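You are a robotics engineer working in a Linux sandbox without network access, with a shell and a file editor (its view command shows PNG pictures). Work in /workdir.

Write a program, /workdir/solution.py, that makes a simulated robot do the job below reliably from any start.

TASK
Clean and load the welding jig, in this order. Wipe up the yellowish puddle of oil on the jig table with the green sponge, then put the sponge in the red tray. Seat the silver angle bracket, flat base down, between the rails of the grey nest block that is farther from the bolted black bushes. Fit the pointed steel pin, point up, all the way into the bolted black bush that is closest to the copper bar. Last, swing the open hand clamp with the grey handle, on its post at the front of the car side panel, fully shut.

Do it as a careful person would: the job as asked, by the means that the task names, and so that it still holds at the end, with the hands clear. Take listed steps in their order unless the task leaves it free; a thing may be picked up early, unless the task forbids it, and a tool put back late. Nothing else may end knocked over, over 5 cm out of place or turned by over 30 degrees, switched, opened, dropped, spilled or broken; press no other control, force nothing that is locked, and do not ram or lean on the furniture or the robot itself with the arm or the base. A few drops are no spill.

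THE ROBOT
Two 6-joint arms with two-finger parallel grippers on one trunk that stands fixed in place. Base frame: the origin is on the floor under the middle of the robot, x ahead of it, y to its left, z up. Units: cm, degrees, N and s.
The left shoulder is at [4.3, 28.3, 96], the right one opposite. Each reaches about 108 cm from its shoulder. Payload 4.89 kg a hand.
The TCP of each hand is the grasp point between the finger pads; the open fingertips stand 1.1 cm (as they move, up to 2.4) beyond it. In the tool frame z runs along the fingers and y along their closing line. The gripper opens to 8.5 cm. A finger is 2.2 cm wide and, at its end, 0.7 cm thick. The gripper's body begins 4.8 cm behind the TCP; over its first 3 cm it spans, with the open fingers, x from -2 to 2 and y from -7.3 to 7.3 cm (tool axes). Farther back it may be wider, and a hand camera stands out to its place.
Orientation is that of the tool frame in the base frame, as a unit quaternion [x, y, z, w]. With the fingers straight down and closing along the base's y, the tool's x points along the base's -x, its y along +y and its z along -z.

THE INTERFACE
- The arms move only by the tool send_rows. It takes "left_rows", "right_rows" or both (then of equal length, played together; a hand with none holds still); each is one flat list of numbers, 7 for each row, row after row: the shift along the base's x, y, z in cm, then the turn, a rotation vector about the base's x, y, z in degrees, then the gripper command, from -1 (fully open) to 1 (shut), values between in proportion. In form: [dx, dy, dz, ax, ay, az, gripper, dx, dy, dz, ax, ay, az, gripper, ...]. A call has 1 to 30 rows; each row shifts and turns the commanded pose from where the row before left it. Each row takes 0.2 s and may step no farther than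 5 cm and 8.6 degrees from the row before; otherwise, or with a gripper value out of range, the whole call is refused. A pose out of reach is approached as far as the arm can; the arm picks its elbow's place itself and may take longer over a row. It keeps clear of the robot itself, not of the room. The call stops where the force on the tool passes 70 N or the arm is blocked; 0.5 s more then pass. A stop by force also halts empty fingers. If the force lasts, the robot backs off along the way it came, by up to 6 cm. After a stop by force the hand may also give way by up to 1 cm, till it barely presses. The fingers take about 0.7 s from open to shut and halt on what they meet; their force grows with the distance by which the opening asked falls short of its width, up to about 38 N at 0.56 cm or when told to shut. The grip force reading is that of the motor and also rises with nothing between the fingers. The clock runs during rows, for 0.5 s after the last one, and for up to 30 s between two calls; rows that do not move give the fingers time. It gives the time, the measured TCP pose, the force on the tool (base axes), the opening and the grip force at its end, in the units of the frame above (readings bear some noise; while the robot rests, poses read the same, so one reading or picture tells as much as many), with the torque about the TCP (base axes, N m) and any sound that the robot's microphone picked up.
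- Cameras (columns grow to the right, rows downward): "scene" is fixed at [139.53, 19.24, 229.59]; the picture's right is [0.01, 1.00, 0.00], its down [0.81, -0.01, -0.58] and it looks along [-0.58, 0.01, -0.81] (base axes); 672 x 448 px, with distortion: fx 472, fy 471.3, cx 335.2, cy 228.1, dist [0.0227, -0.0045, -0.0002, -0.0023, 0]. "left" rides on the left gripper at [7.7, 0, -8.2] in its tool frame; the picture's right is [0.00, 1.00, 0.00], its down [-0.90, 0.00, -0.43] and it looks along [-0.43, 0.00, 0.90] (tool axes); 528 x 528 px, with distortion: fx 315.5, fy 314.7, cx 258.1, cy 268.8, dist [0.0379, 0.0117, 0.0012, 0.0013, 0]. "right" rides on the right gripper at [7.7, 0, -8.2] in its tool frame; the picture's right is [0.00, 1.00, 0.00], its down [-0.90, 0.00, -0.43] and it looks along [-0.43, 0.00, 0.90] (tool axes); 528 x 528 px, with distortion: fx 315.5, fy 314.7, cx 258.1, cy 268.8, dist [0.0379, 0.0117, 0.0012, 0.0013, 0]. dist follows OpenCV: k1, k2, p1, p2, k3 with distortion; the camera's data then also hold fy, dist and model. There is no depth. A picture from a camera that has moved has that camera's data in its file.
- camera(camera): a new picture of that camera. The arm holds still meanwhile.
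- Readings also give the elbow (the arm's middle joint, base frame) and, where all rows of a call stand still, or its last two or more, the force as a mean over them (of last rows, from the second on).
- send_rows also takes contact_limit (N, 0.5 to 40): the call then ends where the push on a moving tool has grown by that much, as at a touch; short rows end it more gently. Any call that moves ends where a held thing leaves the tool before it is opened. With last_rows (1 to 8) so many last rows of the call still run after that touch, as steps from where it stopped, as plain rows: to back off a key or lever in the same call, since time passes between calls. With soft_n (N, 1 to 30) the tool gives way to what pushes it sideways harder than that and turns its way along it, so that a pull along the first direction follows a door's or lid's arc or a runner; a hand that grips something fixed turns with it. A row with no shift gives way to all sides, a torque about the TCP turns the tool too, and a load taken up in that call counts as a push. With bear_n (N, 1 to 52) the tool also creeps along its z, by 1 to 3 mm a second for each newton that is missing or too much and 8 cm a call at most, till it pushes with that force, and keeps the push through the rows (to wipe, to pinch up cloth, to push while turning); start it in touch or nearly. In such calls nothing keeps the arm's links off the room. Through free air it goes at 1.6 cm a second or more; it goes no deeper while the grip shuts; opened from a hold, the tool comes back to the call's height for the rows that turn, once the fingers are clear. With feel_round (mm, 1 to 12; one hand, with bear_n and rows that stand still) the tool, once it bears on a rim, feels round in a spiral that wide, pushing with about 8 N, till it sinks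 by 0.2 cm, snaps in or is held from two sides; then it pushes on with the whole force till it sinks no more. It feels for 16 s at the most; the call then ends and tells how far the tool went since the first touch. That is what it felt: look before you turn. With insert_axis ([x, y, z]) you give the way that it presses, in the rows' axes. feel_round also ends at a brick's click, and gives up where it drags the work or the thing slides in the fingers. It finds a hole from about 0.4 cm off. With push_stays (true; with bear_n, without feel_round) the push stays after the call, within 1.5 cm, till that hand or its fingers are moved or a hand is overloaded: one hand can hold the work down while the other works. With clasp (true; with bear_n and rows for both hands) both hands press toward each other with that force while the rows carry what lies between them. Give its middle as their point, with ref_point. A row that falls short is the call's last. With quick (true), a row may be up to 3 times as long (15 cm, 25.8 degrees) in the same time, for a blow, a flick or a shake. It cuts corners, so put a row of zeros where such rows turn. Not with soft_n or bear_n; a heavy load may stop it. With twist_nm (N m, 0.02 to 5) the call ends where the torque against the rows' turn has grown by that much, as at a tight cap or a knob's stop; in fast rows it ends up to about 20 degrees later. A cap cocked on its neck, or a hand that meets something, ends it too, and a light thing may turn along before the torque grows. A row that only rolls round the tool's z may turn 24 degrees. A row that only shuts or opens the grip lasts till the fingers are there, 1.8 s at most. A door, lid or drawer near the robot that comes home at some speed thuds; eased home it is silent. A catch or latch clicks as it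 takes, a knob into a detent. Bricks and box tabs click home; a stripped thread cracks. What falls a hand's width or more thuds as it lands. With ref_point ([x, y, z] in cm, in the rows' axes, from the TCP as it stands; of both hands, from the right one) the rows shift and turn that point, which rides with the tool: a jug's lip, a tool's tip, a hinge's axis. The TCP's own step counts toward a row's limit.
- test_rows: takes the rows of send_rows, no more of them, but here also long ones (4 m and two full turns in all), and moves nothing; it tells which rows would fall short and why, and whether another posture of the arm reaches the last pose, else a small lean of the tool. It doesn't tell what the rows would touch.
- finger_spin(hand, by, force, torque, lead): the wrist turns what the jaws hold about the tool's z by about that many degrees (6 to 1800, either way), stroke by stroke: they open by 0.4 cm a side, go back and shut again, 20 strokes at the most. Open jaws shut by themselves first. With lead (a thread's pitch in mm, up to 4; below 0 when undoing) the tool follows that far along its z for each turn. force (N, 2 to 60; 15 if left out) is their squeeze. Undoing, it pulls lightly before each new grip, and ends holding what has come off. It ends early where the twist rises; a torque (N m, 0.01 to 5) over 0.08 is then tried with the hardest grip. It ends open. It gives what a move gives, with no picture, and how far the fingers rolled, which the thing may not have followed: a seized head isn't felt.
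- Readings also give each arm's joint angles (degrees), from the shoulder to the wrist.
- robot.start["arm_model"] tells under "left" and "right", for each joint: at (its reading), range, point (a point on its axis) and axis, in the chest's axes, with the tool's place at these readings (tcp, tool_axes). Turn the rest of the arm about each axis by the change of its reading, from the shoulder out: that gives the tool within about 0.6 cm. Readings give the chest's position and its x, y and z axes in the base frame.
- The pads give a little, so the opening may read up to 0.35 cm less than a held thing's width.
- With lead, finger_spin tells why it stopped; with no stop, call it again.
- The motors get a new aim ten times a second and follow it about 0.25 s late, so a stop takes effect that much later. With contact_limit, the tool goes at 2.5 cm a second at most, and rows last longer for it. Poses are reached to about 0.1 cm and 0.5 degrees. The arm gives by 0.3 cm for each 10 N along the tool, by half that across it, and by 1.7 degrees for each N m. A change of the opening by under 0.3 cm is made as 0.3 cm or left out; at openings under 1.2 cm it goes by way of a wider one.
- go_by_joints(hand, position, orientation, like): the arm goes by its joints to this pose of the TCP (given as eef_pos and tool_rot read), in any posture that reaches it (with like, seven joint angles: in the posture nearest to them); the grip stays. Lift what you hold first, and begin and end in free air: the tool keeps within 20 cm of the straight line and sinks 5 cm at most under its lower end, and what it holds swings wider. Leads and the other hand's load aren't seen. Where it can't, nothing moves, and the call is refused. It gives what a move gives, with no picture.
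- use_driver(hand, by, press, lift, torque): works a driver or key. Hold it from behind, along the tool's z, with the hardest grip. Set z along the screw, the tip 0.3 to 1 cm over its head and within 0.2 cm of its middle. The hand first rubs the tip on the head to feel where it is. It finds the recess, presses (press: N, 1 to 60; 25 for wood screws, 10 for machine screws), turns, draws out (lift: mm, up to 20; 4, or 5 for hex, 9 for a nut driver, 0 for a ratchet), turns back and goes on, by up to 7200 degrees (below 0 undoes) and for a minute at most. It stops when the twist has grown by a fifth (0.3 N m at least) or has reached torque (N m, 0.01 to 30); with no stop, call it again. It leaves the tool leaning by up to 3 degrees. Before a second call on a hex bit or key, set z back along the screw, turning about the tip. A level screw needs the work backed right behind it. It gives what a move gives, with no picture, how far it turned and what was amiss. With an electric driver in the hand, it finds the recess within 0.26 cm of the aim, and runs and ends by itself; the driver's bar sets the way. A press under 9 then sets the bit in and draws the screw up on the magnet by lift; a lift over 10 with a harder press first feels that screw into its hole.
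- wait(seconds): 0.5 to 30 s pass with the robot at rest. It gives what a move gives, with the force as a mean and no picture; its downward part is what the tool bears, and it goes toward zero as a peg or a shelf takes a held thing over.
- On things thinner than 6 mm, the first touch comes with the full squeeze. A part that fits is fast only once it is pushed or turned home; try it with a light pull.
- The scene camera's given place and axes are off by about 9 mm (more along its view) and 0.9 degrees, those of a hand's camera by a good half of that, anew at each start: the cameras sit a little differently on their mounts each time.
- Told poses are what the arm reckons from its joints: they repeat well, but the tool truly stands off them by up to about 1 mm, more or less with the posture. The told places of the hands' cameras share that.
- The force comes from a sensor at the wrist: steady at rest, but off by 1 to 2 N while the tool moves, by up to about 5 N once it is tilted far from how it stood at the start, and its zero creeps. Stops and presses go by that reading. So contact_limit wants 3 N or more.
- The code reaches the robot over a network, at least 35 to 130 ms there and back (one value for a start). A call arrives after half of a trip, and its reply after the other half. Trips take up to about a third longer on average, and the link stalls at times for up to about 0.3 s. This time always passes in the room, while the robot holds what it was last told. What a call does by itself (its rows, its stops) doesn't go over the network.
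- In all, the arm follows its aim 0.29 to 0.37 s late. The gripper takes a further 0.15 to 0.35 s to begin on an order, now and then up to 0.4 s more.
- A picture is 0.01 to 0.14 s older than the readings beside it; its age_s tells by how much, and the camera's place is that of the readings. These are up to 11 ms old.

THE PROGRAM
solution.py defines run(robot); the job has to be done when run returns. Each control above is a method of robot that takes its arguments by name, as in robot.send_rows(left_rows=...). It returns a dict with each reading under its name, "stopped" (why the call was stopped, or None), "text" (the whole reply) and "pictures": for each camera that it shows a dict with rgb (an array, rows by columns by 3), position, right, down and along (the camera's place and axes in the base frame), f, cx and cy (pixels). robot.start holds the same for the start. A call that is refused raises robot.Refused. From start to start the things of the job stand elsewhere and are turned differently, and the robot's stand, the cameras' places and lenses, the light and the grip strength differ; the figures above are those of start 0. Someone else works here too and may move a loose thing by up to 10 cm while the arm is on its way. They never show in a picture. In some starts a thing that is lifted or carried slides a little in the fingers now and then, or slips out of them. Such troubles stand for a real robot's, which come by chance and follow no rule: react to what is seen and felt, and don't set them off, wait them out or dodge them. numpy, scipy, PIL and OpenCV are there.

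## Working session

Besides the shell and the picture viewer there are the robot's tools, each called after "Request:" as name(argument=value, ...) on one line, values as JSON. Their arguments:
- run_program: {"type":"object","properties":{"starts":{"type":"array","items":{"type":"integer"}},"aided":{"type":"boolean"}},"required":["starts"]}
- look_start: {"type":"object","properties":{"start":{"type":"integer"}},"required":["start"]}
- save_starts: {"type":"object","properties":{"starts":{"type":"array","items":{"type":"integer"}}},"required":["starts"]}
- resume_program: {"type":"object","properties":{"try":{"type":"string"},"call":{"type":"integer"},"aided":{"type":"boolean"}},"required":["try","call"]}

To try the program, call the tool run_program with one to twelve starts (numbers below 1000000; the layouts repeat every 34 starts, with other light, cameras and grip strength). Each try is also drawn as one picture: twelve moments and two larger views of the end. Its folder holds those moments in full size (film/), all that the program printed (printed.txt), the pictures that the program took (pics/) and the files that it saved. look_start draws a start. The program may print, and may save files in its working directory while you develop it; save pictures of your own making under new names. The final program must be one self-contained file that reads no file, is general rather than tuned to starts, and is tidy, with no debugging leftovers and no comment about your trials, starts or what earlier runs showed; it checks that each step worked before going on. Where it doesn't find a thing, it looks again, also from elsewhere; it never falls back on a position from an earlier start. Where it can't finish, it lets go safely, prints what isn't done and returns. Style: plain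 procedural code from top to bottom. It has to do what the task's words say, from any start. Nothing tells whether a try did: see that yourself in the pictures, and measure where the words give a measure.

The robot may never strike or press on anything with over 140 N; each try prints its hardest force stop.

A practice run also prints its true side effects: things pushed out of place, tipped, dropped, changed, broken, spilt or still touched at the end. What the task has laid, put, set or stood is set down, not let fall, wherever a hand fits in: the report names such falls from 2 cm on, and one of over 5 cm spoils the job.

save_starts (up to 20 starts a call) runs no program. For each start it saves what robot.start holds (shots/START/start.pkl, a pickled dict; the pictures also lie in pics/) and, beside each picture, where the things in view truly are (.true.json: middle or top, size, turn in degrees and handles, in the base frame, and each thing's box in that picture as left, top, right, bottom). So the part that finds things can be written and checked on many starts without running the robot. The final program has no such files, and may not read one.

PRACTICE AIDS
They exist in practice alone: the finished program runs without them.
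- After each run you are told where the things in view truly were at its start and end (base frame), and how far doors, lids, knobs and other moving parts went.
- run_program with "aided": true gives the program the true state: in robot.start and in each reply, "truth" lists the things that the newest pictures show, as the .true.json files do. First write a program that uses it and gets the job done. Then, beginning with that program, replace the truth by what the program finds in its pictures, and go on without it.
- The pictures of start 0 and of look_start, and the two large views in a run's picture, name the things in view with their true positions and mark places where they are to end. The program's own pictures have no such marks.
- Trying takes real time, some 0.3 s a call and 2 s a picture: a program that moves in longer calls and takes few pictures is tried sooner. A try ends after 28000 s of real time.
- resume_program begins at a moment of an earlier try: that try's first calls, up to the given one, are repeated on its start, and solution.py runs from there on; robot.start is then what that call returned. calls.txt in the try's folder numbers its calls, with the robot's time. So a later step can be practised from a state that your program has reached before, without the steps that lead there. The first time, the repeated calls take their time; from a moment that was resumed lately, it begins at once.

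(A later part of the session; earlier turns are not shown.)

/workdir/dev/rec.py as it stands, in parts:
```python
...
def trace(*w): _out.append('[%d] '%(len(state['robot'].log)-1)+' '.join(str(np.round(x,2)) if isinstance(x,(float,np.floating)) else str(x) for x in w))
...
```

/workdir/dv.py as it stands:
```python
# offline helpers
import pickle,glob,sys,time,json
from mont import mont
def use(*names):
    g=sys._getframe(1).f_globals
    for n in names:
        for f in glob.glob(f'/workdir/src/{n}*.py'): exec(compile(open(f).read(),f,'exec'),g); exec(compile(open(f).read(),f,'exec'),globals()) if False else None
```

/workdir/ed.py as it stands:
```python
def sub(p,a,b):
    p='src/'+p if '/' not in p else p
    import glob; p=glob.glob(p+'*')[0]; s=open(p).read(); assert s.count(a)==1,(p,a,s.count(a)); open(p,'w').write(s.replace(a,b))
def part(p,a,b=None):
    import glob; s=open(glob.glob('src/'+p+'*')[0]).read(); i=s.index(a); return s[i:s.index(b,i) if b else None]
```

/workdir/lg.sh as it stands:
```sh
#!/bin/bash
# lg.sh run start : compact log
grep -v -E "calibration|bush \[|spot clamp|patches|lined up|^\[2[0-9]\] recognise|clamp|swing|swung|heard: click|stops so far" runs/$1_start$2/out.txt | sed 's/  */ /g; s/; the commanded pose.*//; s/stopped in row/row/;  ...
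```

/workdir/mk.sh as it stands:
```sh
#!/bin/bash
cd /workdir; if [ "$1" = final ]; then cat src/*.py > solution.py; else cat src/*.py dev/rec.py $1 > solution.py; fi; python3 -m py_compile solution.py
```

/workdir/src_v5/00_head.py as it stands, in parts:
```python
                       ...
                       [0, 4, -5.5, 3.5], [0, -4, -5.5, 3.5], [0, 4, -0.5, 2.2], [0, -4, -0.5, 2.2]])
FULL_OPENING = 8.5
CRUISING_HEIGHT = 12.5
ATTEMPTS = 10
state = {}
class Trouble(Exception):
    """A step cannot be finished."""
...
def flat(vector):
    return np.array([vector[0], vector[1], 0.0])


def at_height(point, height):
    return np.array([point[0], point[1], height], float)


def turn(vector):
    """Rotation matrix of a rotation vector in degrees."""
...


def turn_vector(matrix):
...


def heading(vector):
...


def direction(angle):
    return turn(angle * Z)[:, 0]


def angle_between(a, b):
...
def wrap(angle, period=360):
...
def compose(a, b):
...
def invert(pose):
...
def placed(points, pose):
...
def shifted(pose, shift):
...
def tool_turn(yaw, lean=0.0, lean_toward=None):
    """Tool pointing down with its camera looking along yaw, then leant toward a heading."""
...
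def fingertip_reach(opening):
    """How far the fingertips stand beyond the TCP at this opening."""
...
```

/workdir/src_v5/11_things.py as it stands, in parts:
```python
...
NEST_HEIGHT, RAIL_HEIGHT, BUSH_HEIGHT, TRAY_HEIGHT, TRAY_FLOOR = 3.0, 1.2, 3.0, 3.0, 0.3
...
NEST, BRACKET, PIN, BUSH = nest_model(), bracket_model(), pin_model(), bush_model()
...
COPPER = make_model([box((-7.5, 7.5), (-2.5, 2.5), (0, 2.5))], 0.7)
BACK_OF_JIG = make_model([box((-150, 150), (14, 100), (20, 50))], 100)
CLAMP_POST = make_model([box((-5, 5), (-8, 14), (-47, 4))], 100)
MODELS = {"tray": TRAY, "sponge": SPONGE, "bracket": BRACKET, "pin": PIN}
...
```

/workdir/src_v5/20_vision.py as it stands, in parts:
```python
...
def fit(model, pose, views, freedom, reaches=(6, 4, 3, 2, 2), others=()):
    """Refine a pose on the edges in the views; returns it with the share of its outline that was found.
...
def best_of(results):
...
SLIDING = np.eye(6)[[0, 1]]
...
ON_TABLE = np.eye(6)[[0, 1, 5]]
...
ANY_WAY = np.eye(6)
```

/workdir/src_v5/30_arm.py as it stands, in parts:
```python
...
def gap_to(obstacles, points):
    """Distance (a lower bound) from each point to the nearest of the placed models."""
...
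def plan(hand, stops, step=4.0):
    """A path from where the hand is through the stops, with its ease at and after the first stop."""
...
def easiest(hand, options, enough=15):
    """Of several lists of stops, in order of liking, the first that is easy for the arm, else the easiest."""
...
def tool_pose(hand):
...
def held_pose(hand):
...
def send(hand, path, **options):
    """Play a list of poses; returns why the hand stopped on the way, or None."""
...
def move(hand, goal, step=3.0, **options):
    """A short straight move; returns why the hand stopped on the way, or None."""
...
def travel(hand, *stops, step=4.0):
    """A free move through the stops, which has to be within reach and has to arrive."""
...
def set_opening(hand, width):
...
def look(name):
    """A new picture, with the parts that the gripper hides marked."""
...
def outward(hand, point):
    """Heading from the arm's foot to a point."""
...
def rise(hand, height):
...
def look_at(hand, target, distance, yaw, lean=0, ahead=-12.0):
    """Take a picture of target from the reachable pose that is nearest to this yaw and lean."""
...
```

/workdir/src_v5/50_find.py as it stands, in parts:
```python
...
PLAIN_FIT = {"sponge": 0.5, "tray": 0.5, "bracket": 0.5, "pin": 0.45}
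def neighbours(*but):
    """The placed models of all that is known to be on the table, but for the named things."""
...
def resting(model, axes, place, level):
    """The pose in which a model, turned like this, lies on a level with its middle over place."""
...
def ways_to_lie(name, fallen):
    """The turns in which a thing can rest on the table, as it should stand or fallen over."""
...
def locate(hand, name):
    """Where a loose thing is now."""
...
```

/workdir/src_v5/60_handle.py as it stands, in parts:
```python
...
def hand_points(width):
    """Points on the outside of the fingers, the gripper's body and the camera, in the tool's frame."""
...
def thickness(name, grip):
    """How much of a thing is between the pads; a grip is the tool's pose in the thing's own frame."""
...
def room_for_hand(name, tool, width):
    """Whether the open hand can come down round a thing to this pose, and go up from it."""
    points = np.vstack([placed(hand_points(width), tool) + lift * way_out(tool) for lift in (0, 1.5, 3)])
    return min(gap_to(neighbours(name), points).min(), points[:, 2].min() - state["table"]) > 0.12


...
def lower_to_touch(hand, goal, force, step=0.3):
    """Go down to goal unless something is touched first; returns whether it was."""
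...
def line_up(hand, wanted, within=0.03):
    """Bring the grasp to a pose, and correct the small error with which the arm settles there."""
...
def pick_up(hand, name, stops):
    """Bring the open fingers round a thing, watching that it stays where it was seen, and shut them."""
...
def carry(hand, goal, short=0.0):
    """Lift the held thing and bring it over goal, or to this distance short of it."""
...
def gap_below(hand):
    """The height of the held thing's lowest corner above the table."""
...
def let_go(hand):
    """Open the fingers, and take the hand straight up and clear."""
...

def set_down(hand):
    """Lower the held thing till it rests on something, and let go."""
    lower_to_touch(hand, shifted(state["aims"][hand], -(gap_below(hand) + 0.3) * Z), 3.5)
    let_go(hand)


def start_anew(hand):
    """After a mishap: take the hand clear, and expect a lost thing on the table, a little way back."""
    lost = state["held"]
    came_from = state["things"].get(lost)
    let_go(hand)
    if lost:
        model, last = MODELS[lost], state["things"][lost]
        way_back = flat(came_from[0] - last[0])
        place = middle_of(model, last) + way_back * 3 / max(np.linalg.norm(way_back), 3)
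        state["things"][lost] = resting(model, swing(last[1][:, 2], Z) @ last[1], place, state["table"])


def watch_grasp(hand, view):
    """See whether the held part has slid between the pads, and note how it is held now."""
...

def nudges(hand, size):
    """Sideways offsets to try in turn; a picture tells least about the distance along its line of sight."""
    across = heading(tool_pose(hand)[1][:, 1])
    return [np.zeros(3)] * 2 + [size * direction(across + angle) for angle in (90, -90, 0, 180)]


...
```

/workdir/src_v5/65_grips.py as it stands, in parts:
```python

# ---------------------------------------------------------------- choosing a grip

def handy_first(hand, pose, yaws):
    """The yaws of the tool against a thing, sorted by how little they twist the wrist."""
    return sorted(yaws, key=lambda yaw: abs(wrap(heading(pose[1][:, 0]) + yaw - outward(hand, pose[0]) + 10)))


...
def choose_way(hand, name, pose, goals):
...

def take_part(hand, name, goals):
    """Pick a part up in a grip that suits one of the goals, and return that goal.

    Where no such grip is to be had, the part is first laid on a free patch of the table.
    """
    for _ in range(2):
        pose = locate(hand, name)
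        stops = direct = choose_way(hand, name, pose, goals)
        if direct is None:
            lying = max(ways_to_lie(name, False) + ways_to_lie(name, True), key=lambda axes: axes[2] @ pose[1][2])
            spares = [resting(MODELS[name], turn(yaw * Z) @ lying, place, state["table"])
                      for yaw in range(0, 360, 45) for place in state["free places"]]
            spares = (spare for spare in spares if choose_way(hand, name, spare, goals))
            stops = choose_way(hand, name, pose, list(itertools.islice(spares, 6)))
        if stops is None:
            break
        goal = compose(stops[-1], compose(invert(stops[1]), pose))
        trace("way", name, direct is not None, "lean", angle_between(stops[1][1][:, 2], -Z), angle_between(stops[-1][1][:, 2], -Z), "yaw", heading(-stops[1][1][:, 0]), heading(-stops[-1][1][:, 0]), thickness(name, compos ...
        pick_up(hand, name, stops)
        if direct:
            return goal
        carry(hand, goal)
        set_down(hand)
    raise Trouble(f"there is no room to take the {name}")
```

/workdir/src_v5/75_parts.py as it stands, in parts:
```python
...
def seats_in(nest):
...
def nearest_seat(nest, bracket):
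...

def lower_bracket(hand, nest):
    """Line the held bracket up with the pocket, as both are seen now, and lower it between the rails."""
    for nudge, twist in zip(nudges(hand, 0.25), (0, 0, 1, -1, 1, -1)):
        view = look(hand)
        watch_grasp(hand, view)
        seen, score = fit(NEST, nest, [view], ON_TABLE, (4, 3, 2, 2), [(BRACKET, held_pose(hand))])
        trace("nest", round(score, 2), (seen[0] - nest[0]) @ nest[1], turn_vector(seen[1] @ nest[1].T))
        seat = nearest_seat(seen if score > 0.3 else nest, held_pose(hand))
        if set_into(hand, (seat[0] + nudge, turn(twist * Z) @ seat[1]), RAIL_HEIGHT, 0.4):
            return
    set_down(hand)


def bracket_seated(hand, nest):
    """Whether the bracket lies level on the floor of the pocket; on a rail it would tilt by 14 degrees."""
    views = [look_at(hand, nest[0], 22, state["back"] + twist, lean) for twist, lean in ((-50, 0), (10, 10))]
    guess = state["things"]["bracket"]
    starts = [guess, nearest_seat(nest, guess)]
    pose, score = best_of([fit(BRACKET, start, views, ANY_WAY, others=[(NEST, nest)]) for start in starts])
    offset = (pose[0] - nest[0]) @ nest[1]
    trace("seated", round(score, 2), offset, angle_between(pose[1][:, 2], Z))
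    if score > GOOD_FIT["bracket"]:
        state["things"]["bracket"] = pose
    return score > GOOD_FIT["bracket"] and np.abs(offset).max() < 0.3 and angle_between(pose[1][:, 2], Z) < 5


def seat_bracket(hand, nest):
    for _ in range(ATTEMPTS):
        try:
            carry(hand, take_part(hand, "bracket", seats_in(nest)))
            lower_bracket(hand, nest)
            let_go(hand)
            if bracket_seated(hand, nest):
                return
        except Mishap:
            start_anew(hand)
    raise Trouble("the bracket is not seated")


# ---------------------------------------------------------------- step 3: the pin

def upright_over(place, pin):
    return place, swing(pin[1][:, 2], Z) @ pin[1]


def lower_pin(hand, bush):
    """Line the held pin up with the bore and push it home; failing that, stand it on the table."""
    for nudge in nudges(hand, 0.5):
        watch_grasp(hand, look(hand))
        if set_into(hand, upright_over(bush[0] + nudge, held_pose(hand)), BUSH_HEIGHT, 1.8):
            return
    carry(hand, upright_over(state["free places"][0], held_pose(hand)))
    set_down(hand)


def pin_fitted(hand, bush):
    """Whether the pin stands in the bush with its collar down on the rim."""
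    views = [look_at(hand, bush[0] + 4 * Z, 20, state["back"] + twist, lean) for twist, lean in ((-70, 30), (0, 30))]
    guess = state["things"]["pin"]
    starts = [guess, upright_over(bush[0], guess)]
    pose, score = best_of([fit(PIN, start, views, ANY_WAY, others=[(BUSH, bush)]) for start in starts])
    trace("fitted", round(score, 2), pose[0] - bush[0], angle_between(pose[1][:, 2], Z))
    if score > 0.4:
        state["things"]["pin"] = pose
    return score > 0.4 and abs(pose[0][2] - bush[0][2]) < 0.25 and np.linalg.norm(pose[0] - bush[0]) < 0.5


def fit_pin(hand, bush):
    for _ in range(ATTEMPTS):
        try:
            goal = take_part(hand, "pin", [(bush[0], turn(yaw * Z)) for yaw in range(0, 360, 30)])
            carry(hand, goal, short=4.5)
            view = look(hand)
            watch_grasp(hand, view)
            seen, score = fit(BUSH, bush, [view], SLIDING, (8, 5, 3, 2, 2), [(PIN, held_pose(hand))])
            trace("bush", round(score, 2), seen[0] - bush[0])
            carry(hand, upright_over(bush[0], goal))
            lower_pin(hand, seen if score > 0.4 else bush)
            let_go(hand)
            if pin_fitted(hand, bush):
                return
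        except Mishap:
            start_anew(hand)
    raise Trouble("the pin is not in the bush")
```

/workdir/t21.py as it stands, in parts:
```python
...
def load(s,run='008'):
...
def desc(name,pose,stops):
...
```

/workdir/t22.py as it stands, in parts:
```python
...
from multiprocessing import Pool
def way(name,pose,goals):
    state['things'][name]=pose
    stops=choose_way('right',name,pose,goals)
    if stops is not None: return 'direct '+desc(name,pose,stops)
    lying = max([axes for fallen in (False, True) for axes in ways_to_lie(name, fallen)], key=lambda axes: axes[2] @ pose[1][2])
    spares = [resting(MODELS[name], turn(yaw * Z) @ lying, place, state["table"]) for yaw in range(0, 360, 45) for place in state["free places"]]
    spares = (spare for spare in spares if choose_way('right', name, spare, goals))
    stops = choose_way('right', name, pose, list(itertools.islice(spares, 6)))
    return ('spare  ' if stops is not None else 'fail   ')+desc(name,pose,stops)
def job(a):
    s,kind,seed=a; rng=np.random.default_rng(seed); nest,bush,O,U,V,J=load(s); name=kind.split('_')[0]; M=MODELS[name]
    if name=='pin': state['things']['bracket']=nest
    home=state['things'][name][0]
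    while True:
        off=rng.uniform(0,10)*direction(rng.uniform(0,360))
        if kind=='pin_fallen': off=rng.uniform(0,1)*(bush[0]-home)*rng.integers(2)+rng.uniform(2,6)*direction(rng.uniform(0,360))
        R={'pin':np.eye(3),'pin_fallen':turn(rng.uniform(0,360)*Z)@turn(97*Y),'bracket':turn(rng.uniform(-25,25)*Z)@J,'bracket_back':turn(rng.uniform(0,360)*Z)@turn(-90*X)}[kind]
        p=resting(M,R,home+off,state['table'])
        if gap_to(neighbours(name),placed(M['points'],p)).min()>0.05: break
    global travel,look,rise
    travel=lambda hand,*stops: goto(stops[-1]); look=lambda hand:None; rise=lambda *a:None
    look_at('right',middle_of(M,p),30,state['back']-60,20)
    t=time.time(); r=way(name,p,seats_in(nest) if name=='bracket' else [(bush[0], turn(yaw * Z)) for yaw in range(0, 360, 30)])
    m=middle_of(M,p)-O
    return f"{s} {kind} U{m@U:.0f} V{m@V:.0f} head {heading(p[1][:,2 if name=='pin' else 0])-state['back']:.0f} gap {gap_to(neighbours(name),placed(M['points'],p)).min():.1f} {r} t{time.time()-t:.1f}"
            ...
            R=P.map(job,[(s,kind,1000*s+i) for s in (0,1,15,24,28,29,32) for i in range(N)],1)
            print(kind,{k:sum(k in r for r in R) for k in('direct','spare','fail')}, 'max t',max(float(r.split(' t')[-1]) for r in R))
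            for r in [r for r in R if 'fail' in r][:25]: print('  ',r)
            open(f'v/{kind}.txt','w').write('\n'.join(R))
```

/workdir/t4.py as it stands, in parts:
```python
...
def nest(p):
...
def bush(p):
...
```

```bash
cd /workdir && cat > e1.py <<'EOF'
from ed import *
sub('60','''    return min(gap_to(neighbours(name), points).min(), points[:, 2].min() - state["table"]) > 0.12
''','''    return gap_to(neighbours(name), points).min() > 0.3 and points[:, 2].min() > state["table"] + 0.12
''')
sub('60',part('60','def nudges(hand, size)'),'''def nudges(hand, *sizes):
    """Sideways offsets to try in turn; a picture tells least about the distance along its line of sight."""
    across = heading(tool_pose(hand)[1][:, 1])
    return [np.zeros(3)] * 2 + [size * direction(across + angle) for size in sizes for angle in (90, -90, 0, 180)]


def lower_into(hand, seat, depth):
    """Line the held part up over an opening of this depth, and lower it till it touches."""
    line_up(hand, shifted(seat, (depth + 0.5) * Z))
    lower_to_touch(hand, shifted(state["aims"][hand], -(depth + 0.9) * Z), 3.5, 0.15)
    trace("down", state["held"], held_pose(hand)[0][2] - seat[0][2])


def lift_to(hand, height):
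    """Raise the held part till its underside is at this height."""
    move(hand, shifted(state["aims"][hand], (height - held_pose(hand)[0][2]) * Z), 1.0)
''')
sub('75',part('75','def lower_bracket','def bracket_seated'),'''def lower_bracket(hand, nest):
    """Line the held bracket up with the pocket and lower it between the rails; failing that, onto the table."""
    for nudge, twist in zip(nudges(hand, 0.1, 0.2), itertools.cycle((0, 0, 0.7, -0.7))):
        view = look(hand)
        watch_grasp(hand, view)
        seen, score = fit(NEST, nest, [view], ON_TABLE, (4, 3, 2, 2), [(BRACKET, held_pose(hand))])
        trace("nest", round(score, 2), (seen[0] - nest[0]) @ nest[1], turn_vector(seen[1] @ nest[1].T))
        seat = nearest_seat(seen if score > 0.3 else nest, held_pose(hand))
        lower_into(hand, (seat[0] + nudge, turn(twist * Z) @ seat[1]), RAIL_HEIGHT)
        if held_pose(hand)[0][2] < nest[0][2] + 0.4:
            return
        lift_to(hand, nest[0][2] + RAIL_HEIGHT + 1)
    carry(hand, (state["free places"][0], seat[1]))
    lower_to_rest(hand)


''')
sub('75',part('75','def bracket_seated','# ---------------------------------------------------------------- step 3'),'''def bracket_seated(hand, nest):
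    """Whether the bracket lies level on the floor of the pocket; on a rail it would tilt by 14 degrees."""
    guess = state["things"]["bracket"]
    if np.linalg.norm(flat(guess[0] - nest[0])) > 10:
        return False
    views = [look_at(hand, nest[0], 22, state["back"] + twist, lean) for twist, lean in ((-50, 0), (10, 10))]
    pose, score = best_of([fit(BRACKET, start, views, ANY_WAY, others=[(NEST, nest)])
                           for start in [guess] + seats_in(nest)])
    offset = (pose[0] - nest[0]) @ nest[1]
    trace("seated", round(score, 2), offset, angle_between(pose[1][:, 2], Z))
    if score < PLAIN_FIT["bracket"]:
        return False
    state["things"]["bracket"] = pose
    return np.abs(offset).max() < 0.3 and angle_between(pose[1][:, 2], Z) < 5


def seat_bracket(hand, nest):
    for _ in range(ATTEMPTS):
        try:
            carry(hand, take_part(hand, "bracket", seats_in(nest)))
            lower_bracket(hand, nest)
            let_go(hand)
        except Mishap:
            start_anew(hand)
        if bracket_seated(hand, nest):
            return
    raise Trouble("the bracket is not seated")


''')
sub('75',part('75','def lower_pin'),'''def lower_pin(hand, bush):
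    """Line the held pin up with the bore and push it home; failing that, stand it on the table."""
    for nudge in nudges(hand, 0.5):
        watch_grasp(hand, look(hand))
        lower_into(hand, upright_over(bush[0] + nudge, held_pose(hand)), BUSH_HEIGHT)
        if held_pose(hand)[0][2] > bush[0][2] + 0.3:
            send(hand, [state["aims"][hand]] * 2, bear_n=10, feel_round=6, insert_axis=[0, 0, -1])
            trace("felt", held_pose(hand)[0] - bush[0])
        if held_pose(hand)[0][2] < bush[0][2] + 1.8:
            return
        lift_to(hand, bush[0][2] + BUSH_HEIGHT + 1)
    carry(hand, upright_over(state["free places"][0], held_pose(hand)))
    lower_to_rest(hand)


def pin_fitted(hand, bush):
    """Whether the pin stands in the bush with its collar down on the rim."""
    guess = state["things"]["pin"]
    if np.linalg.norm(flat(guess[0] - bush[0])) > 10:
        return False
    views = [look_at(hand, bush[0] + 4 * Z, 20, state["back"] + twist, lean) for twist, lean in ((-70, 30), (0, 30))]
    pose, score = best_of([fit(PIN, start, views, ANY_WAY, others=[(BUSH, bush)])
                           for start in (guess, upright_over(bush[0], guess))])
    trace("fitted", round(score, 2), pose[0] - bush[0], angle_between(pose[1][:, 2], Z))
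    if score < PLAIN_FIT["pin"]:
        return False
    state["things"]["pin"] = pose
    return abs(pose[0][2] - bush[0][2]) < 0.25 and np.linalg.norm(pose[0] - bush[0]) < 0.5


def bring_pin(hand, bush):
    """Take the pin, see exactly where the bush is while the pin does not yet hide it, and lower the pin into it."""
    goal = take_part(hand, "pin", [(bush[0], turn(yaw * Z)) for yaw in range(0, 360, 30)])
    carry(hand, goal, short=4.5)
    view = look(hand)
    watch_grasp(hand, view)
    seen, score = fit(BUSH, bush, [view], SLIDING, (8, 5, 3, 2, 2), [(PIN, held_pose(hand))])
    trace("bush", round(score, 2), seen[0] - bush[0])
    carry(hand, upright_over(bush[0], goal))
    lower_pin(hand, seen if score > 0.4 else bush)
    let_go(hand)


def fit_pin(hand, bush):
    for _ in range(ATTEMPTS):
        try:
            bring_pin(hand, bush)
        except Mishap:
            start_anew(hand)
        if pin_fitted(hand, bush):
            return
    raise Trouble("the pin is not in the bush")
''')
sub('60',part('60','def set_down','def start_anew'),'''def lower_to_rest(hand):
    """Lower the held thing till it rests on something."""
    lower_to_touch(hand, shifted(state["aims"][hand], -(gap_below(hand) + 0.3) * Z), 3.5)


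def set_down(hand):
    lower_to_rest(hand)
    let_go(hand)


''')
sub('65',part('65','def take_part'),'''def way_to_spare_place(hand, name, pose, goals):
    """A way to lay a part on a free patch of the table, from where it can be brought to one of the goals."""
    lying = max(ways_to_lie(name, False) + ways_to_lie(name, True), key=lambda axes: axes[2] @ pose[1][2])
    spares = [resting(MODELS[name], turn(yaw * Z) @ lying, place, state["table"])
              for yaw in range(0, 360, 45) for place in state["free places"]]
    spares = (spare for spare in spares if choose_way(hand, name, spare, goals))
    return choose_way(hand, name, pose, list(itertools.islice(spares, 6)))


def free_slides(name, pose):
    """The shifts over the table that are open to a part, first those that lead to more room and the free patch."""
    points, slides = placed(MODELS[name]["points"][::3], pose), []
    home = heading(state["free places"][0] - pose[0])
    for away, length in itertools.product(range(-120, 121, 15), (6, 3)):
        slide = length * direction(home + away)
        gaps = [gap_to(neighbours(name), points + share * slide).min() for share in (0, 0.1, 0.25, 0.5, 0.75, 1)]
        if min(gaps) > min(gaps[0], 0.4) - 0.1:
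            slides.append((min(gaps[-1], 3) + 0.3 * slide @ direction(home), slide))
    return [slide for _, slide in sorted(slides, key=lambda option: -option[0])]


def ways_to_drag(hand, name, pose):
    """The tool's poses for each way of setting the fingertips on a lying part and sliding it."""
    if name == "pin":
        spots, lengthwise = placed(np.outer((5.2, 1.2), Z), pose) + 0.8 * Z, heading(pose[1][:, 2])
    else:
        spots, lengthwise = placed(np.array([[0, -1.5, 0.3], [0, 2.3, 2.2]]), pose), heading(pose[1][:, 0])
    leans = [(0, 0)] + list(itertools.product((20, 40), (0, 45, -45, 90, -90, 180)))
    presses = []
    for (lean, twist), spot, yaw in itertools.product(leans, spots, (lengthwise, lengthwise + 180)):
        axes = tool_turn(yaw, lean, outward(hand, spot) + twist)
        press = (spot + 1.1 * abs(axes[2, 0]) * Z - axes[:, 2] * fingertip_reach(DRAG_OPENING), axes)
        low = spot[2] < state["table"] + (2.5 if name == "pin" else 1)
        if low and room_for_hand(name, press, DRAG_OPENING) and plan(hand, [shifted(press, 3 * Z), press], 8.0)[1] > 0:
            presses.append(press)
    for slide, press in itertools.product(free_slides(name, pose)[:8], presses):
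        if all(room_for_hand(name, shifted(press, share * slide), DRAG_OPENING) for share in (0.3, 0.6, 1)):
            yield [shifted(press, 3 * Z), press, shifted(press, slide)]


def drag_clear(hand, name, pose):
    """Slide a part that no grip reaches to where there is more room, with a light press of the fingertips."""
    stops = easiest(hand, ways_to_drag(hand, name, pose), 8)
    if stops is None:
        raise Trouble(f"there is no room to take the {name}")
    hover, press, end = stops
    trace("drag", name, "lean", angle_between(press[1][:, 2], -Z), end[0] - press[0], plan(hand, stops)[1])
    travel(hand, (at_height(hover[0], state["table"] + CRUISING_HEIGHT - 2), hover[1]))
    set_opening(hand, DRAG_OPENING)
    move(hand, hover)
    if lower_to_touch(hand, shifted(press, -0.8 * Z), 3.5):
        move(hand, shifted(state["aims"][hand], -0.15 * Z))
        trace("pressing", state["aims"][hand][0] - press[0], state["readings"][hand + "_contact_force"])
        move(hand, shifted(state["aims"][hand], end[0] - press[0]), 0.4, contact_limit=15)
        trace("dragged", state["aims"][hand][0] - press[0], state["readings"][hand + "_contact_force"])
        state["things"][name] = shifted(pose, flat(state["aims"][hand][0] - press[0]))
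    rise(hand, state["table"] + CRUISING_HEIGHT)
    set_opening(hand, FULL_OPENING)


def take_part(hand, name, goals):
    """Pick a part up in a grip that suits one of the goals, and return that goal.

    Where no such grip is to be had, the part is first laid on a free patch of the table, or slid toward it.
    """
    for _ in range(5):
        pose = locate(hand, name)
        direct = choose_way(hand, name, pose, goals)
        stops = direct or way_to_spare_place(hand, name, pose, goals)
        if stops is None:
            drag_clear(hand, name, pose)
            continue
        goal = compose(stops[-1], compose(invert(stops[1]), pose))
        trace("way", name, direct is not None, "lean", angle_between(stops[1][1][:, 2], -Z), angle_between(stops[-1][1][:, 2], -Z), "yaw", heading(-stops[1][1][:, 0]), heading(-stops[-1][1][:, 0]), thickness(name, compose(invert(pose), stops[1])), plan(hand, stops)[1])
        pick_up(hand, name, stops)
        if direct:
            return goal
        carry(hand, goal)
        set_down(hand)
    raise Trouble(f"no grip on the {name} suits its place")
''')
sub('00','''FULL_OPENING = 8.5
''','''FULL_OPENING, DRAG_OPENING = 8.5, 0.6
''')
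EOF
python3 e1.py && ./mk.sh && python3 t21.py; ls dev; cat dev/rec.py; ls runs/025_start126 | head -20; tail -3 runs/025_start126/calls.txt
```

```text
0 bracket th8.0 lean 14->14 yaw 44->45 ease 48 n16 hmax 5.4 0.3
0 pin     th1.8 lean 39->40 yaw -116->-131 ease 33 n16 hmax 5.4 0.2
1 bracket th8.0 lean 14->14 yaw 44->44 ease 52 n16 hmax 5.4 0.3
1 pin     th1.8 lean 39->39 yaw -121->-136 ease 32 n16 hmax 5.4 0.2
15 bracket th8.0 lean 14->14 yaw 45->45 ease 50 n16 hmax 5.4 0.4
15 pin     th1.8 lean 39->39 yaw -120->-105 ease 21 n16 hmax 5.4 0.2
24 bracket th8.0 lean 14->14 yaw 45->44 ease 32 n16 hmax 5.4 0.3
24 pin     th1.8 lean 39->39 yaw -115->-130 ease 32 n16 hmax 5.4 0.3
28 bracket th8.0 lean 14->14 yaw 0->0 ease 24 n16 hmax 5.4 0.3
28 pin     th1.8 lean 40->40 yaw 179->179 ease 20 n16 hmax 5.4 0.3
29 bracket th8.0 lean 14->14 yaw 45->45 ease 35 n16 hmax 5.4 0.3
29 pin     th1.8 lean 40->40 yaw -119->-134 ease 24 n16 hmax 5.4 0.3
32 bracket th8.0 lean 14->14 yaw 45->45 ease 36 n16 hmax 5.4 0.3
32 pin     th1.8 lean 39->39 yaw -97->-142 ease 15 n16 hmax 5.4 1.5
droploop.py
e1.py
e2.py
e3.py
exp.py
fault.py
rec.py
xlib.py

import pickle as _pk, time as _tm, traceback as _tb
np.set_printoptions(precision=2,suppress=True,linewidth=170)
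_run=run; _out=[]
def trace(*w): _out.append('[%d] '%(len(state['robot'].log)-1)+' '.join(str(np.round(x,2)) if isinstance(x,(float,np.floating)) else str(x) for x in w))
class _Rec:
    def __init__(s,robot): s._r=robot; s.start=robot.start; s.Refused=robot.Refused; s.log=[('start',{},s._strip(robot.start))]; s.tr={}
    def _strip(s,r): return {**r,'pictures':{k:{a:b for a,b in p.items() if a!='rgb'} for k,p in r.get('pictures',{}).items()}} if isinstance(r,dict) else r
    def __getattr__(s,n):
        def f(**k):
            r=getattr(s._r,n)(**k); s.log.append((n,k,s._strip(r)))
            if n!='test_rows' and r.get('stopped') and 'as much as was asked' not in r['stopped'] and 'it sank' not in r['stopped']: trace('STOP:',r['stopped'])
            for l in r.get('text','').splitlines():
                if n!='test_rows' and not l.startswith(('left_','right_','chest','clock','right joints','left joints','taken','stopped')): trace('TEXT:',l)
                if n=='test_rows' and 'short' in l: trace('test:',l[:130])
            for t in r.get('truth',[]):
                if 'centre' in t and 'clamp' not in t['name']:
                    c=np.array(t['centre']); o=s.tr.get(t['name'])
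                    if o is not None and np.linalg.norm(c-o)>.5 and not (state.get('held') and state['held'] in t['name']): trace('TRUTH moved',t['name'],o,c,t.get('yaw'),t.get('tilt'))
                    s.tr[t['name']]=c
                    if n=='camera' and not state.get('held') and ('gusset' in t['name'] or 'locating' in t['name']) and (s.tr.get('c'+t['name']) is None or np.linalg.norm(c-s.tr['c'+t['name']])>.3): s.tr['c'+t['name']]=c; trace('TRUTH seen',t['name'],c,t.get('yaw'),t.get('tilt'))
                    if n=='camera' and state.get('held') and state['held'] in t['name']:
                        h=k['camera']; P=held_pose(h); T=tool_pose(h)
                        trace('   truth held',(c-middle_of(MODELS[state['held']],P))@T[1],'yaw',t.get('yaw'),'tilt',t.get('tilt'),'est yaw',round(heading(P[1][:,0]),1),'tilt',round(angle_between(P[1][:,2],Z),1))
            return r
        return f
def run(robot):
    r=_Rec(robot); t=_tm.process_time(); end='ok'
    try: _run(r)
    except Exception as e: _out.append(_tb.format_exc()); end='EXC '+repr(e)
    _pk.dump(r.log,open('log.pkl','wb')); open('out.txt','w').write('\n'.join(_out)+'\n')
    _pk.dump({k:v for k,v in state.items() if k not in('robot','readings','fixed','room')}|{'fixedposes':[p for m,p in state['fixed']]},open('state.pkl','wb'))
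    print(end,'cpu',round(_tm.process_time()-t))
calls.txt
film
film.png
log.pkl
out.txt
pics
printed.txt
solution.py
state.pkl
349 584.7 s test_rows
350 585.6 s send_rows
351 586.6 s send_rows
```

```bash
cd /workdir && cat > e1.py <<'EOF'
from ed import *
sub('65',part('65','def ways_to_drag','def drag_clear'),'''def ways_to_press(hand, name, pose):
    """The tool's poses within reach that set the nearly shut fingertips on top of a lying thing."""
    spots = placed(np.array(PRESS_SPOTS[name]), pose)
    lengthwise, radius = (heading(pose[1][:, 2]), 0.9) if name == "pin" else (heading(pose[1][:, 0]), 0)
    leans = [(0, 0)] + list(itertools.product((20, 40), (0, 45, -45, 90, -90, 180)))
    for (lean, twist), spot, yaw in itertools.product(leans, spots[spots[:, 2] < spots[:, 2].min() + 1], (0, 180)):
        axes = tool_turn(lengthwise + yaw, lean, outward(hand, spot) + twist)
        press = (spot + 1.1 * abs(axes[2, 0]) * Z - axes[:, 2] * (fingertip_reach(DRAG_OPENING) + radius), axes)
        on_top = gap_to([(MODELS[name], pose)], placed(hand_points(DRAG_OPENING), press) + 0.5 * Z).min() > 0
        if on_top and room_for_hand(name, press, DRAG_OPENING) and plan(hand, [press], 8.0)[1] > 0:
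            yield press


def ways_to_drag(hand, name, pose):
    for slide, press in itertools.product(free_slides(name, pose)[:8], ways_to_press(hand, name, pose)):
        if all(room_for_hand(name, shifted(press, share * slide), DRAG_OPENING) for share in (0.3, 0.6, 1)):
            yield [shifted(press, 3 * Z), press, shifted(press, slide)]


''')
sub('65','''# ---------------------------------------------------------------- choosing a grip

''','''# ---------------------------------------------------------------- choosing a grip

PRESS_SPOTS = {"sponge": [(0, 0, 3.4)], "bracket": [(0, -1.2, 0.3), (0, 2.3, 2.2)], "pin": [(0, 0, 5.2), (0, 0, 1.2)]}


''')
EOF
python3 e1.py && ./mk.sh && cat > t23.py <<'EOF'
exec(open('t22.py').read().split("def way(")[0])
def way(name,pose,goals):
    hist=''
    for k in range(4):
        state['things'][name]=pose
        stops=choose_way('right',name,pose,goals)
        if stops is not None: return hist+'direct '+desc(name,pose,stops)
        stops=way_to_spare_place('right',name,pose,goals)
        if stops is not None: return hist+'spare  '+desc(name,pose,stops)
        stops=easiest('right',ways_to_drag('right',name,pose),8)
        if stops is None: return hist+'fail nodrag'
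        s=stops[2][0]-stops[1][0]; hist+='drag(l%d %.0f@%.0f) '%(angle_between(stops[1][1][:,2],-Z),np.linalg.norm(s),wrap(heading(s)-state['back'])); pose=shifted(pose,s)
    return hist+'fail'
exec("def job(a):"+open('t22.py').read().split("def job(a):")[1].replace("('direct','spare','fail')","('direct','spare','drag','fail')").replace("if 'fail' in r]","if 'fail' in r or 'drag' in r]").replace("[:25]","[:45]"))
EOF
time python3 t23.py pin_fallen,bracket,pin,bracket_back 20
```

```text
Still running in the background as job /tmp/bash_jobs.1000/0e2d369144b3 (pid 1598).
```

```bash
cat /tmp/bash_jobs.1000/0e2d369144b3/stdout /tmp/bash_jobs.1000/0e2d369144b3/stderr | cut -c1-170
```

```text
pin_fallen {'direct': 104, 'spare': 36, 'drag': 1, 'fail': 0} max t 40.5
   24 pin_fallen U42 V-7 head -70 gap 0.1 drag(l0 6@136) spare  th1.8 lean 9->9 yaw 154->-180 ease 18 n16 hmax 1.2 t36.1
bracket {'direct': 140, 'spare': 0, 'drag': 0, 'fail': 0} max t 0.6
pin {'direct': 140, 'spare': 0, 'drag': 0, 'fail': 0} max t 47.8
bracket_back {'direct': 115, 'spare': 23, 'drag': 2, 'fail': 2} max t 10.8
   24 bracket_back U29 V-7 head 107 gap 0.8 fail nodrag t5.1
   28 bracket_back U29 V-6 head 136 gap 1.1 fail nodrag t10.8

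real	15m50.844s
user	31m14.151s
sys	0m1.584s
```

```bash
cd /workdir && cat > mkres.py <<'EOF'
import sys,pickle,base64
D={}
for d in sys.argv[2:]:
    st=pickle.load(open(f'runs/{d}/state.pkl','rb')); log=pickle.load(open(f'runs/{d}/log.pkl','rb')); rd={}
    for n,k,r in log:
        if n!='test_rows': rd.update({a:b for a,b in r.items() if a not in('pictures','truth')})
    D[d]=(st,rd); print(d,open(f'runs/{d}/calls.txt').read().splitlines()[-1])
open('dev/resume.py','w').write('''
import base64
_D=_pk.loads(base64.b64decode(%r))
def _run(robot):
    p=np.array(robot.start['right_eef_pos']); d=min(_D,key=lambda d:np.linalg.norm(np.array(_D[d][1]['right_eef_pos'])-p)); st,rd=_D[d]; print(d)
    state.clear(); state.update(st); state.update(robot=robot,readings={**rd,**robot.start},held=None,blocked=[])
    fp=st['fixedposes']; state['fixed']=list(zip([COPPER,NEST,NEST,BUSH,BUSH],fp)); nest,bush=fp[1],fp[3]; V=direction(st['back']); U=np.cross(V,Z); O=at_height(nest[0],st['table'])
    state['room']=[(BACK_OF_JIG,(O,turn((st['back']-90)*Z))),(CLAMP_POST,(at_height(O-28*U+11*V,117.5),turn((st['back']-90)*Z)))]
    hand='right'; %s
'''%(base64.b64encode(pickle.dumps(D)).decode(),sys.argv[1]))
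EOF
python3 mkres.py "fit_pin(hand,bush)" 025_start126 025_start134 025_start103 && ./mk.sh dev/resume.py
```

```text
025_start126 351 586.6 s send_rows
025_start134 384 760.0 s send_rows
025_start103 282 432.5 s send_rows
```

Request:
resume_program(try="025_start126", call=351, aided=true)

```text
start 126: the program ran to its end; ended at 683 s after 65 calls; force stops 0; side effects: none; picture: runs/026_start126/film.png
truly, at the start (base frame, cm): scouring sponge middle [57.3, -2.1, 72.6]; shim tray middle [32.5, 36.8, 72.5], turned -45.0 degrees; gusset bracket middle [67.9, 8.5, 72.8], turned -45.0 degrees; left bracket nest top [60.8, 31.1, 74.0], turned -45.0 degrees; locating pin middle [76.4, -2.8, 75.0], turned -45.0 degrees; left pin bush top [99.0, -9.9, 71.0], turned -45.0 degrees; front middle hand clamp middle [48.8, 58.7, 125.0], turned to 75.0 degrees (shut 0.0, open 75.0)
truly, at the end (base frame, cm): scouring sponge middle [33.4, 36.3, 73.0]; shim tray middle [32.5, 36.8, 72.5], turned -45.0 degrees; gusset bracket middle [60.8, 31.1, 75.8], turned -45.0 degrees; left bracket nest top [60.8, 31.1, 74.0], turned -45.0 degrees; locating pin middle [99.0, -9.8, 75.0], turned 88.0 degrees; left pin bush top [99.0, -9.9, 71.0], turned -45.0 degrees; front middle hand clamp middle [48.8, 58.7, 125.0], turned to 75.0 degrees (shut 0.0, open 75.0)
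truly, parts that move: front middle hand clamp turns from 0 (shut) to 75 (open) degrees: 75 at the start, 75 to 75 on the way, 75 at the end
025_start126
ok cpu 21
```

```bash
cd /workdir && ./lg.sh 026 126
```

```text
[3] TRUTH seen gusset bracket [60.8 31.1 75.8] -45.0 0
[3] TRUTH seen locating pin [93.5 -3.6 72.2] 170.0 98
[3] locate pin [91.9 -7.22 72.65] 0.59
[6] recognise pin poses_fallen 75 0.55 [93.55 -3.59 72.16] 97
[6] recognise pin poses_fallen 75 0.55 [93.55 -3.59 72.16] 97
[13] way pin False lean 45.0 45.0 yaw 65.84 45.0 1.8 8.41
[16] still pin [-0.1 0.19 0. ] 0.53
[19] still pin [0.21 0.29 0. ] 0.63
[22] gripped [-0.08 0.15 0. ]
[31] TRUTH seen locating pin [56.9 -2.4 72.2] 154.0 98
[31] locate pin [54.32 -5.47 72.66] 0.61
[34] recognise pin poses_fallen 96 0.6 [56.91 -2.46 72.16] 97
[34] recognise pin poses_fallen 96 0.6 [56.91 -2.46 72.16] 97
[35] way pin True lean 45.0 52.0 yaw 49.35 60.0 1.8 24.78
[38] still pin [-0.09 -0.02 0. ] 0.64
[41] still pin [-0.01 -0.01 0. ] 0.6
[43] gripped [ 0. -0.01 0. ]
[46] truth held [-0.01 -0.01 -0.07] yaw 88.0 tilt 15 est yaw 60.2 tilt 14.3
[46] in hand pin 0.45 0.59 [-0.23 0. 0.3 ] [-0. -0.87 -0. ]
[46] bush 0.67 [-0. 0.06 0. ]
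[49] truth held [ 0.04 -0. -0.07] yaw 88.0 tilt 1 est yaw 60.6 tilt 0.3
[49] in hand pin 0.5 0.57 [-0.09 -0. 0.06] [0. 0.73 0. ]
[56] down pin -0.01
[62] TRUTH seen locating pin [99. -9.8 75. ] 88.0 0
[65] fitted 0.72 [0.03 0.04 0.01] 0.43
```

Request:
resume_program(try="025_start103", call=282, aided=true)

```text
start 103: the program ran to its end; ended at 610 s after 105 calls; force stops 0; side effects: none; picture: runs/027_start103/film.png
truly, at the start (base frame, cm): scouring sponge middle [53.7, -12.7, 72.6]; shim tray middle [29.0, 26.2, 72.5], turned -45.0 degrees; gusset bracket middle [64.3, -2.1, 72.8], turned -45.0 degrees; left bracket nest top [57.3, 20.5, 74.0], turned -45.0 degrees; locating pin middle [72.8, -13.4, 75.0], turned -45.0 degrees; left pin bush top [95.5, -20.5, 71.0], turned -45.0 degrees; front middle hand clamp middle [45.2, 48.1, 125.0], turned to 75.0 degrees (shut 0.0, open 75.0)
truly, at the end (base frame, cm): scouring sponge middle [28.8, 26.0, 73.0]; shim tray middle [29.0, 26.2, 72.5], turned -45.0 degrees; gusset bracket middle [57.2, 20.5, 75.8], turned -45.0 degrees; left bracket nest top [57.3, 20.5, 74.0], turned -45.0 degrees; locating pin middle [91.4, -12.5, 72.2], turned 138.0 degrees; left pin bush top [95.5, -20.5, 71.0], turned -45.0 degrees; front middle hand clamp middle [45.2, 48.1, 125.0], turned to 75.0 degrees (shut 0.0, open 75.0)
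truly, parts that move: front middle hand clamp turns from 0 (shut) to 75 (open) degrees: 75 at the start, 75 to 75 on the way, 75 at the end
025_start103
EXC Trouble('no grip on the pin suits its place') cpu 58
```

Request:
resume_program(try="025_start134", call=384, aided=true)

```text
start 134: the program ran to its end; ended at 1017 s after 105 calls; force stops 0; side effects: none; picture: runs/028_start134/film.png
truly, at the start (base frame, cm): scouring sponge middle [64.3, -9.2, 72.6]; shim tray middle [39.6, 29.7, 72.5], turned -45.0 degrees; gusset bracket middle [75.0, 1.4, 72.8], turned -45.0 degrees; left bracket nest top [67.9, 24.0, 74.0], turned -45.0 degrees; locating pin middle [83.4, -9.9, 75.0], turned -45.0 degrees; left pin bush top [106.1, -17.0, 71.0], turned -45.0 degrees; front middle hand clamp middle [55.8, 51.6, 125.0], turned to 75.0 degrees (shut 0.0, open 75.0)
truly, at the end (base frame, cm): scouring sponge middle [39.7, 30.3, 73.0]; shim tray middle [39.7, 29.8, 72.5], turned -45.0 degrees; gusset bracket middle [67.9, 24.0, 75.8], turned 136.0 degrees; left bracket nest top [67.9, 24.0, 74.0], turned -45.0 degrees; locating pin middle [104.6, -10.2, 72.2], turned -64.0 degrees; left pin bush top [106.1, -17.0, 71.0], turned -45.0 degrees; front middle hand clamp middle [55.8, 51.6, 125.0], turned to 75.0 degrees (shut 0.0, open 75.0)
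truly, parts that move: front middle hand clamp turns from 0 (shut) to 75 (open) degrees: 75 at the start, 75 to 75 on the way, 75 at the end
025_start134
EXC Trouble('no grip on the pin suits its place') cpu 145
```

```bash
cd /workdir && ./lg.sh 027 103 | grep -v recognise | head -70; ./lg.sh 028 134 | grep -v recognise | head -60
```

```text
[3] TRUTH seen gusset bracket [57.2 20.5 75.8] -45.0 0
[3] TRUTH seen locating pin [ 91.2 -12.6 72.2] 134.0 98
[3] locate pin [ 88.91 -16. 72.86] 0.59
[13] drag pin lean 0.0 [-2.09 -5.63 0. ] 26.67
[18] pressing [ 0. 0. -0.81] [-0.5, 0.0, 1.6]
[19] dragged [-2.09 -5.63 -0.81] [0.0, 1.1, -0.2]
[24] locate pin [ 86.46 -21.06 72.86] 0.0
[34] drag pin lean 0.0 [-2.1 -5.62 0. ] 25.56
[39] pressing [ 0. 0. -0.81] [-0.4, 0.6, 2.1]
[40] dragged [-2.1 -5.62 -0.81] [0.1, 0.9, -0.8]
[45] locate pin [ 87.02 -21.22 72.86] 0.0
[55] drag pin lean 0.0 [-2.11 -5.62 0. ] 25.62
[60] pressing [ 0. 0. -0.75] [0.1, 0.0, 1.9]
[61] dragged [-2.11 -5.62 -0.75] [0.1, 0.6, -0.6]
[66] locate pin [ 87.44 -21.2 72.86] 0.0
[76] drag pin lean 0.0 [-2.1 -5.62 0. ] 24.99
[81] pressing [ 0. 0. -0.73] [-0.1, 0.2, 1.9]
[82] dragged [-2.1 -5.62 -0.73] [0.2, 1.1, -0.7]
[87] locate pin [ 87.43 -21.15 72.86] 0.0
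[97] drag pin lean 0.0 [-2.1 -5.62 0. ] 24.79
[102] pressing [ 0. 0. -0.75] [1.0, -0.5, 2.6]
[103] dragged [-2.1 -5.62 -0.75] [0.1, 1.2, -0.7]
Traceback (most recent call last):
 File "solution.py", line 1984, in run
 try: _run(r)
 ~~~~^^^
 File "solution.py", line 1997, in _run
 hand='right'; fit_pin(hand,bush)
 ~~~~~~~^^^^^^^^^^^
 File "solution.py", line 1757, in fit_pin
 bring_pin(hand, bush)
 ~~~~~~~~~^^^^^^^^^^^^
 File "solution.py", line 1743, in bring_pin
 goal = take_part(hand, "pin", [(bush[0], turn(yaw * Z)) for yaw in range(0, 360, 30)])
 File "solution.py", line 1492, in take_part
 raise Trouble(f"no grip on the {name} suits its place")
<run_path>.Trouble: no grip on the pin suits its place

[3] TRUTH seen gusset bracket [67.9 24. 75.8] 136.0 0
[3] TRUTH seen locating pin [106.1 -9.2 72.2] -83.0 98
[3] locate pin [110.15 -8.53 72.66] 0.65
[13] drag pin lean 40.0 [-4.23 -4.26 0. ] 21.1
[18] pressing [ 0. 0. -0.09] [1.2, -1.8, 3.0]
[19] dragged [-4.23 -4.26 -0.09] [1.5, -1.2, 0.2]
[24] locate pin [106.83 -13.25 72.66] 0.0
[34] drag pin lean 40.0 [-4.25 -4.24 0. ] 22.4
[39] pressing [ 0. 0. -0.12] [1.8, -2.1, 2.6]
[40] dragged [-4.25 -4.24 -0.12] [2.0, -1.3, 0.4]
[45] TRUTH seen locating pin [105.7 -9.2 72.2] -79.0 98
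[45] locate pin [106.59 -13.08 72.66] 0.0
[55] drag pin lean 40.0 [-4.2 -4.28 0. ] 23.2
[60] pressing [ 0. 0. -0.1] [1.0, -1.3, 3.8]
[61] TRUTH moved locating pin [105.7 -9.1 72.2] [105. -9.7 72.2] -71.0 98
[61] dragged [-4.2 -4.28 -0.1 ] [1.5, -1.6, 0.5]
[66] TRUTH seen locating pin [105. -9.7 72.2] -71.0 98
[66] locate pin [104.99 -11.88 72.66] 0.0
[76] drag pin lean 40.0 [-4.19 -4.3 0. ] 25.5
[81] pressing [ 0. 0. -0.02] [1.6, -1.2, 2.8]
[82] dragged [-4.19 -4.3 -0.02] [1.1, -1.1, 0.3]
[87] locate pin [104.59 -12.24 72.66] 0.0
[97] drag pin lean 40.0 [-4.19 -4.3 0. ] 8.08
[102] pressing [ 0. 0. -0.02] [0.7, -1.4, 3.6]
[103] dragged [-4.19 -4.3 -0.02] [1.9, -0.9, 0.2]
Traceback (most recent call last):
 File "solution.py", line 1984, in run
 try: _run(r)
 ~~~~^^^
 File "solution.py", line 1997, in _run
 hand='right'; fit_pin(hand,bush)
 ~~~~~~~^^^^^^^^^^^
 File "solution.py", line 1757, in fit_pin
 bring_pin(hand, bush)
 ~~~~~~~~~^^^^^^^^^^^^
 File "solution.py", line 1743, in bring_pin
 goal = take_part(hand, "pin", [(bush[0], turn(yaw * Z)) for yaw in range(0, 360, 30)])
 File "solution.py", line 1492, in take_part
 raise Trouble(f"no grip on the {name} suits its place")
<run_path>.Trouble: no grip on the pin suits its place
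```

```bash
cd /workdir && ls runs/027_start103/pics | head -8; ls runs/028_start134/pics | head -4; python3 -c "
from PIL import Image
import glob
a=sorted(glob.glob('runs/027_start103/pics/*right.png')); b=sorted(glob.glob('runs/028_start134/pics/*right.png'))
I=[Image.open(f) for f in (a[-2],a[-1],b[-2],b[-1])]
M=Image.new('RGB',(1056,1056))
for k,i in enumerate(I): M.paste(i,(528*(k%2),528*(k//2)))
M.save('v/a.png')"
```

```text
322_right.json
322_right.png
326_right.json
326_right.png
345_right.json
345_right.png
348_right.json
348_right.png
433_right.json
433_right.png
436_right.json
436_right.png
```

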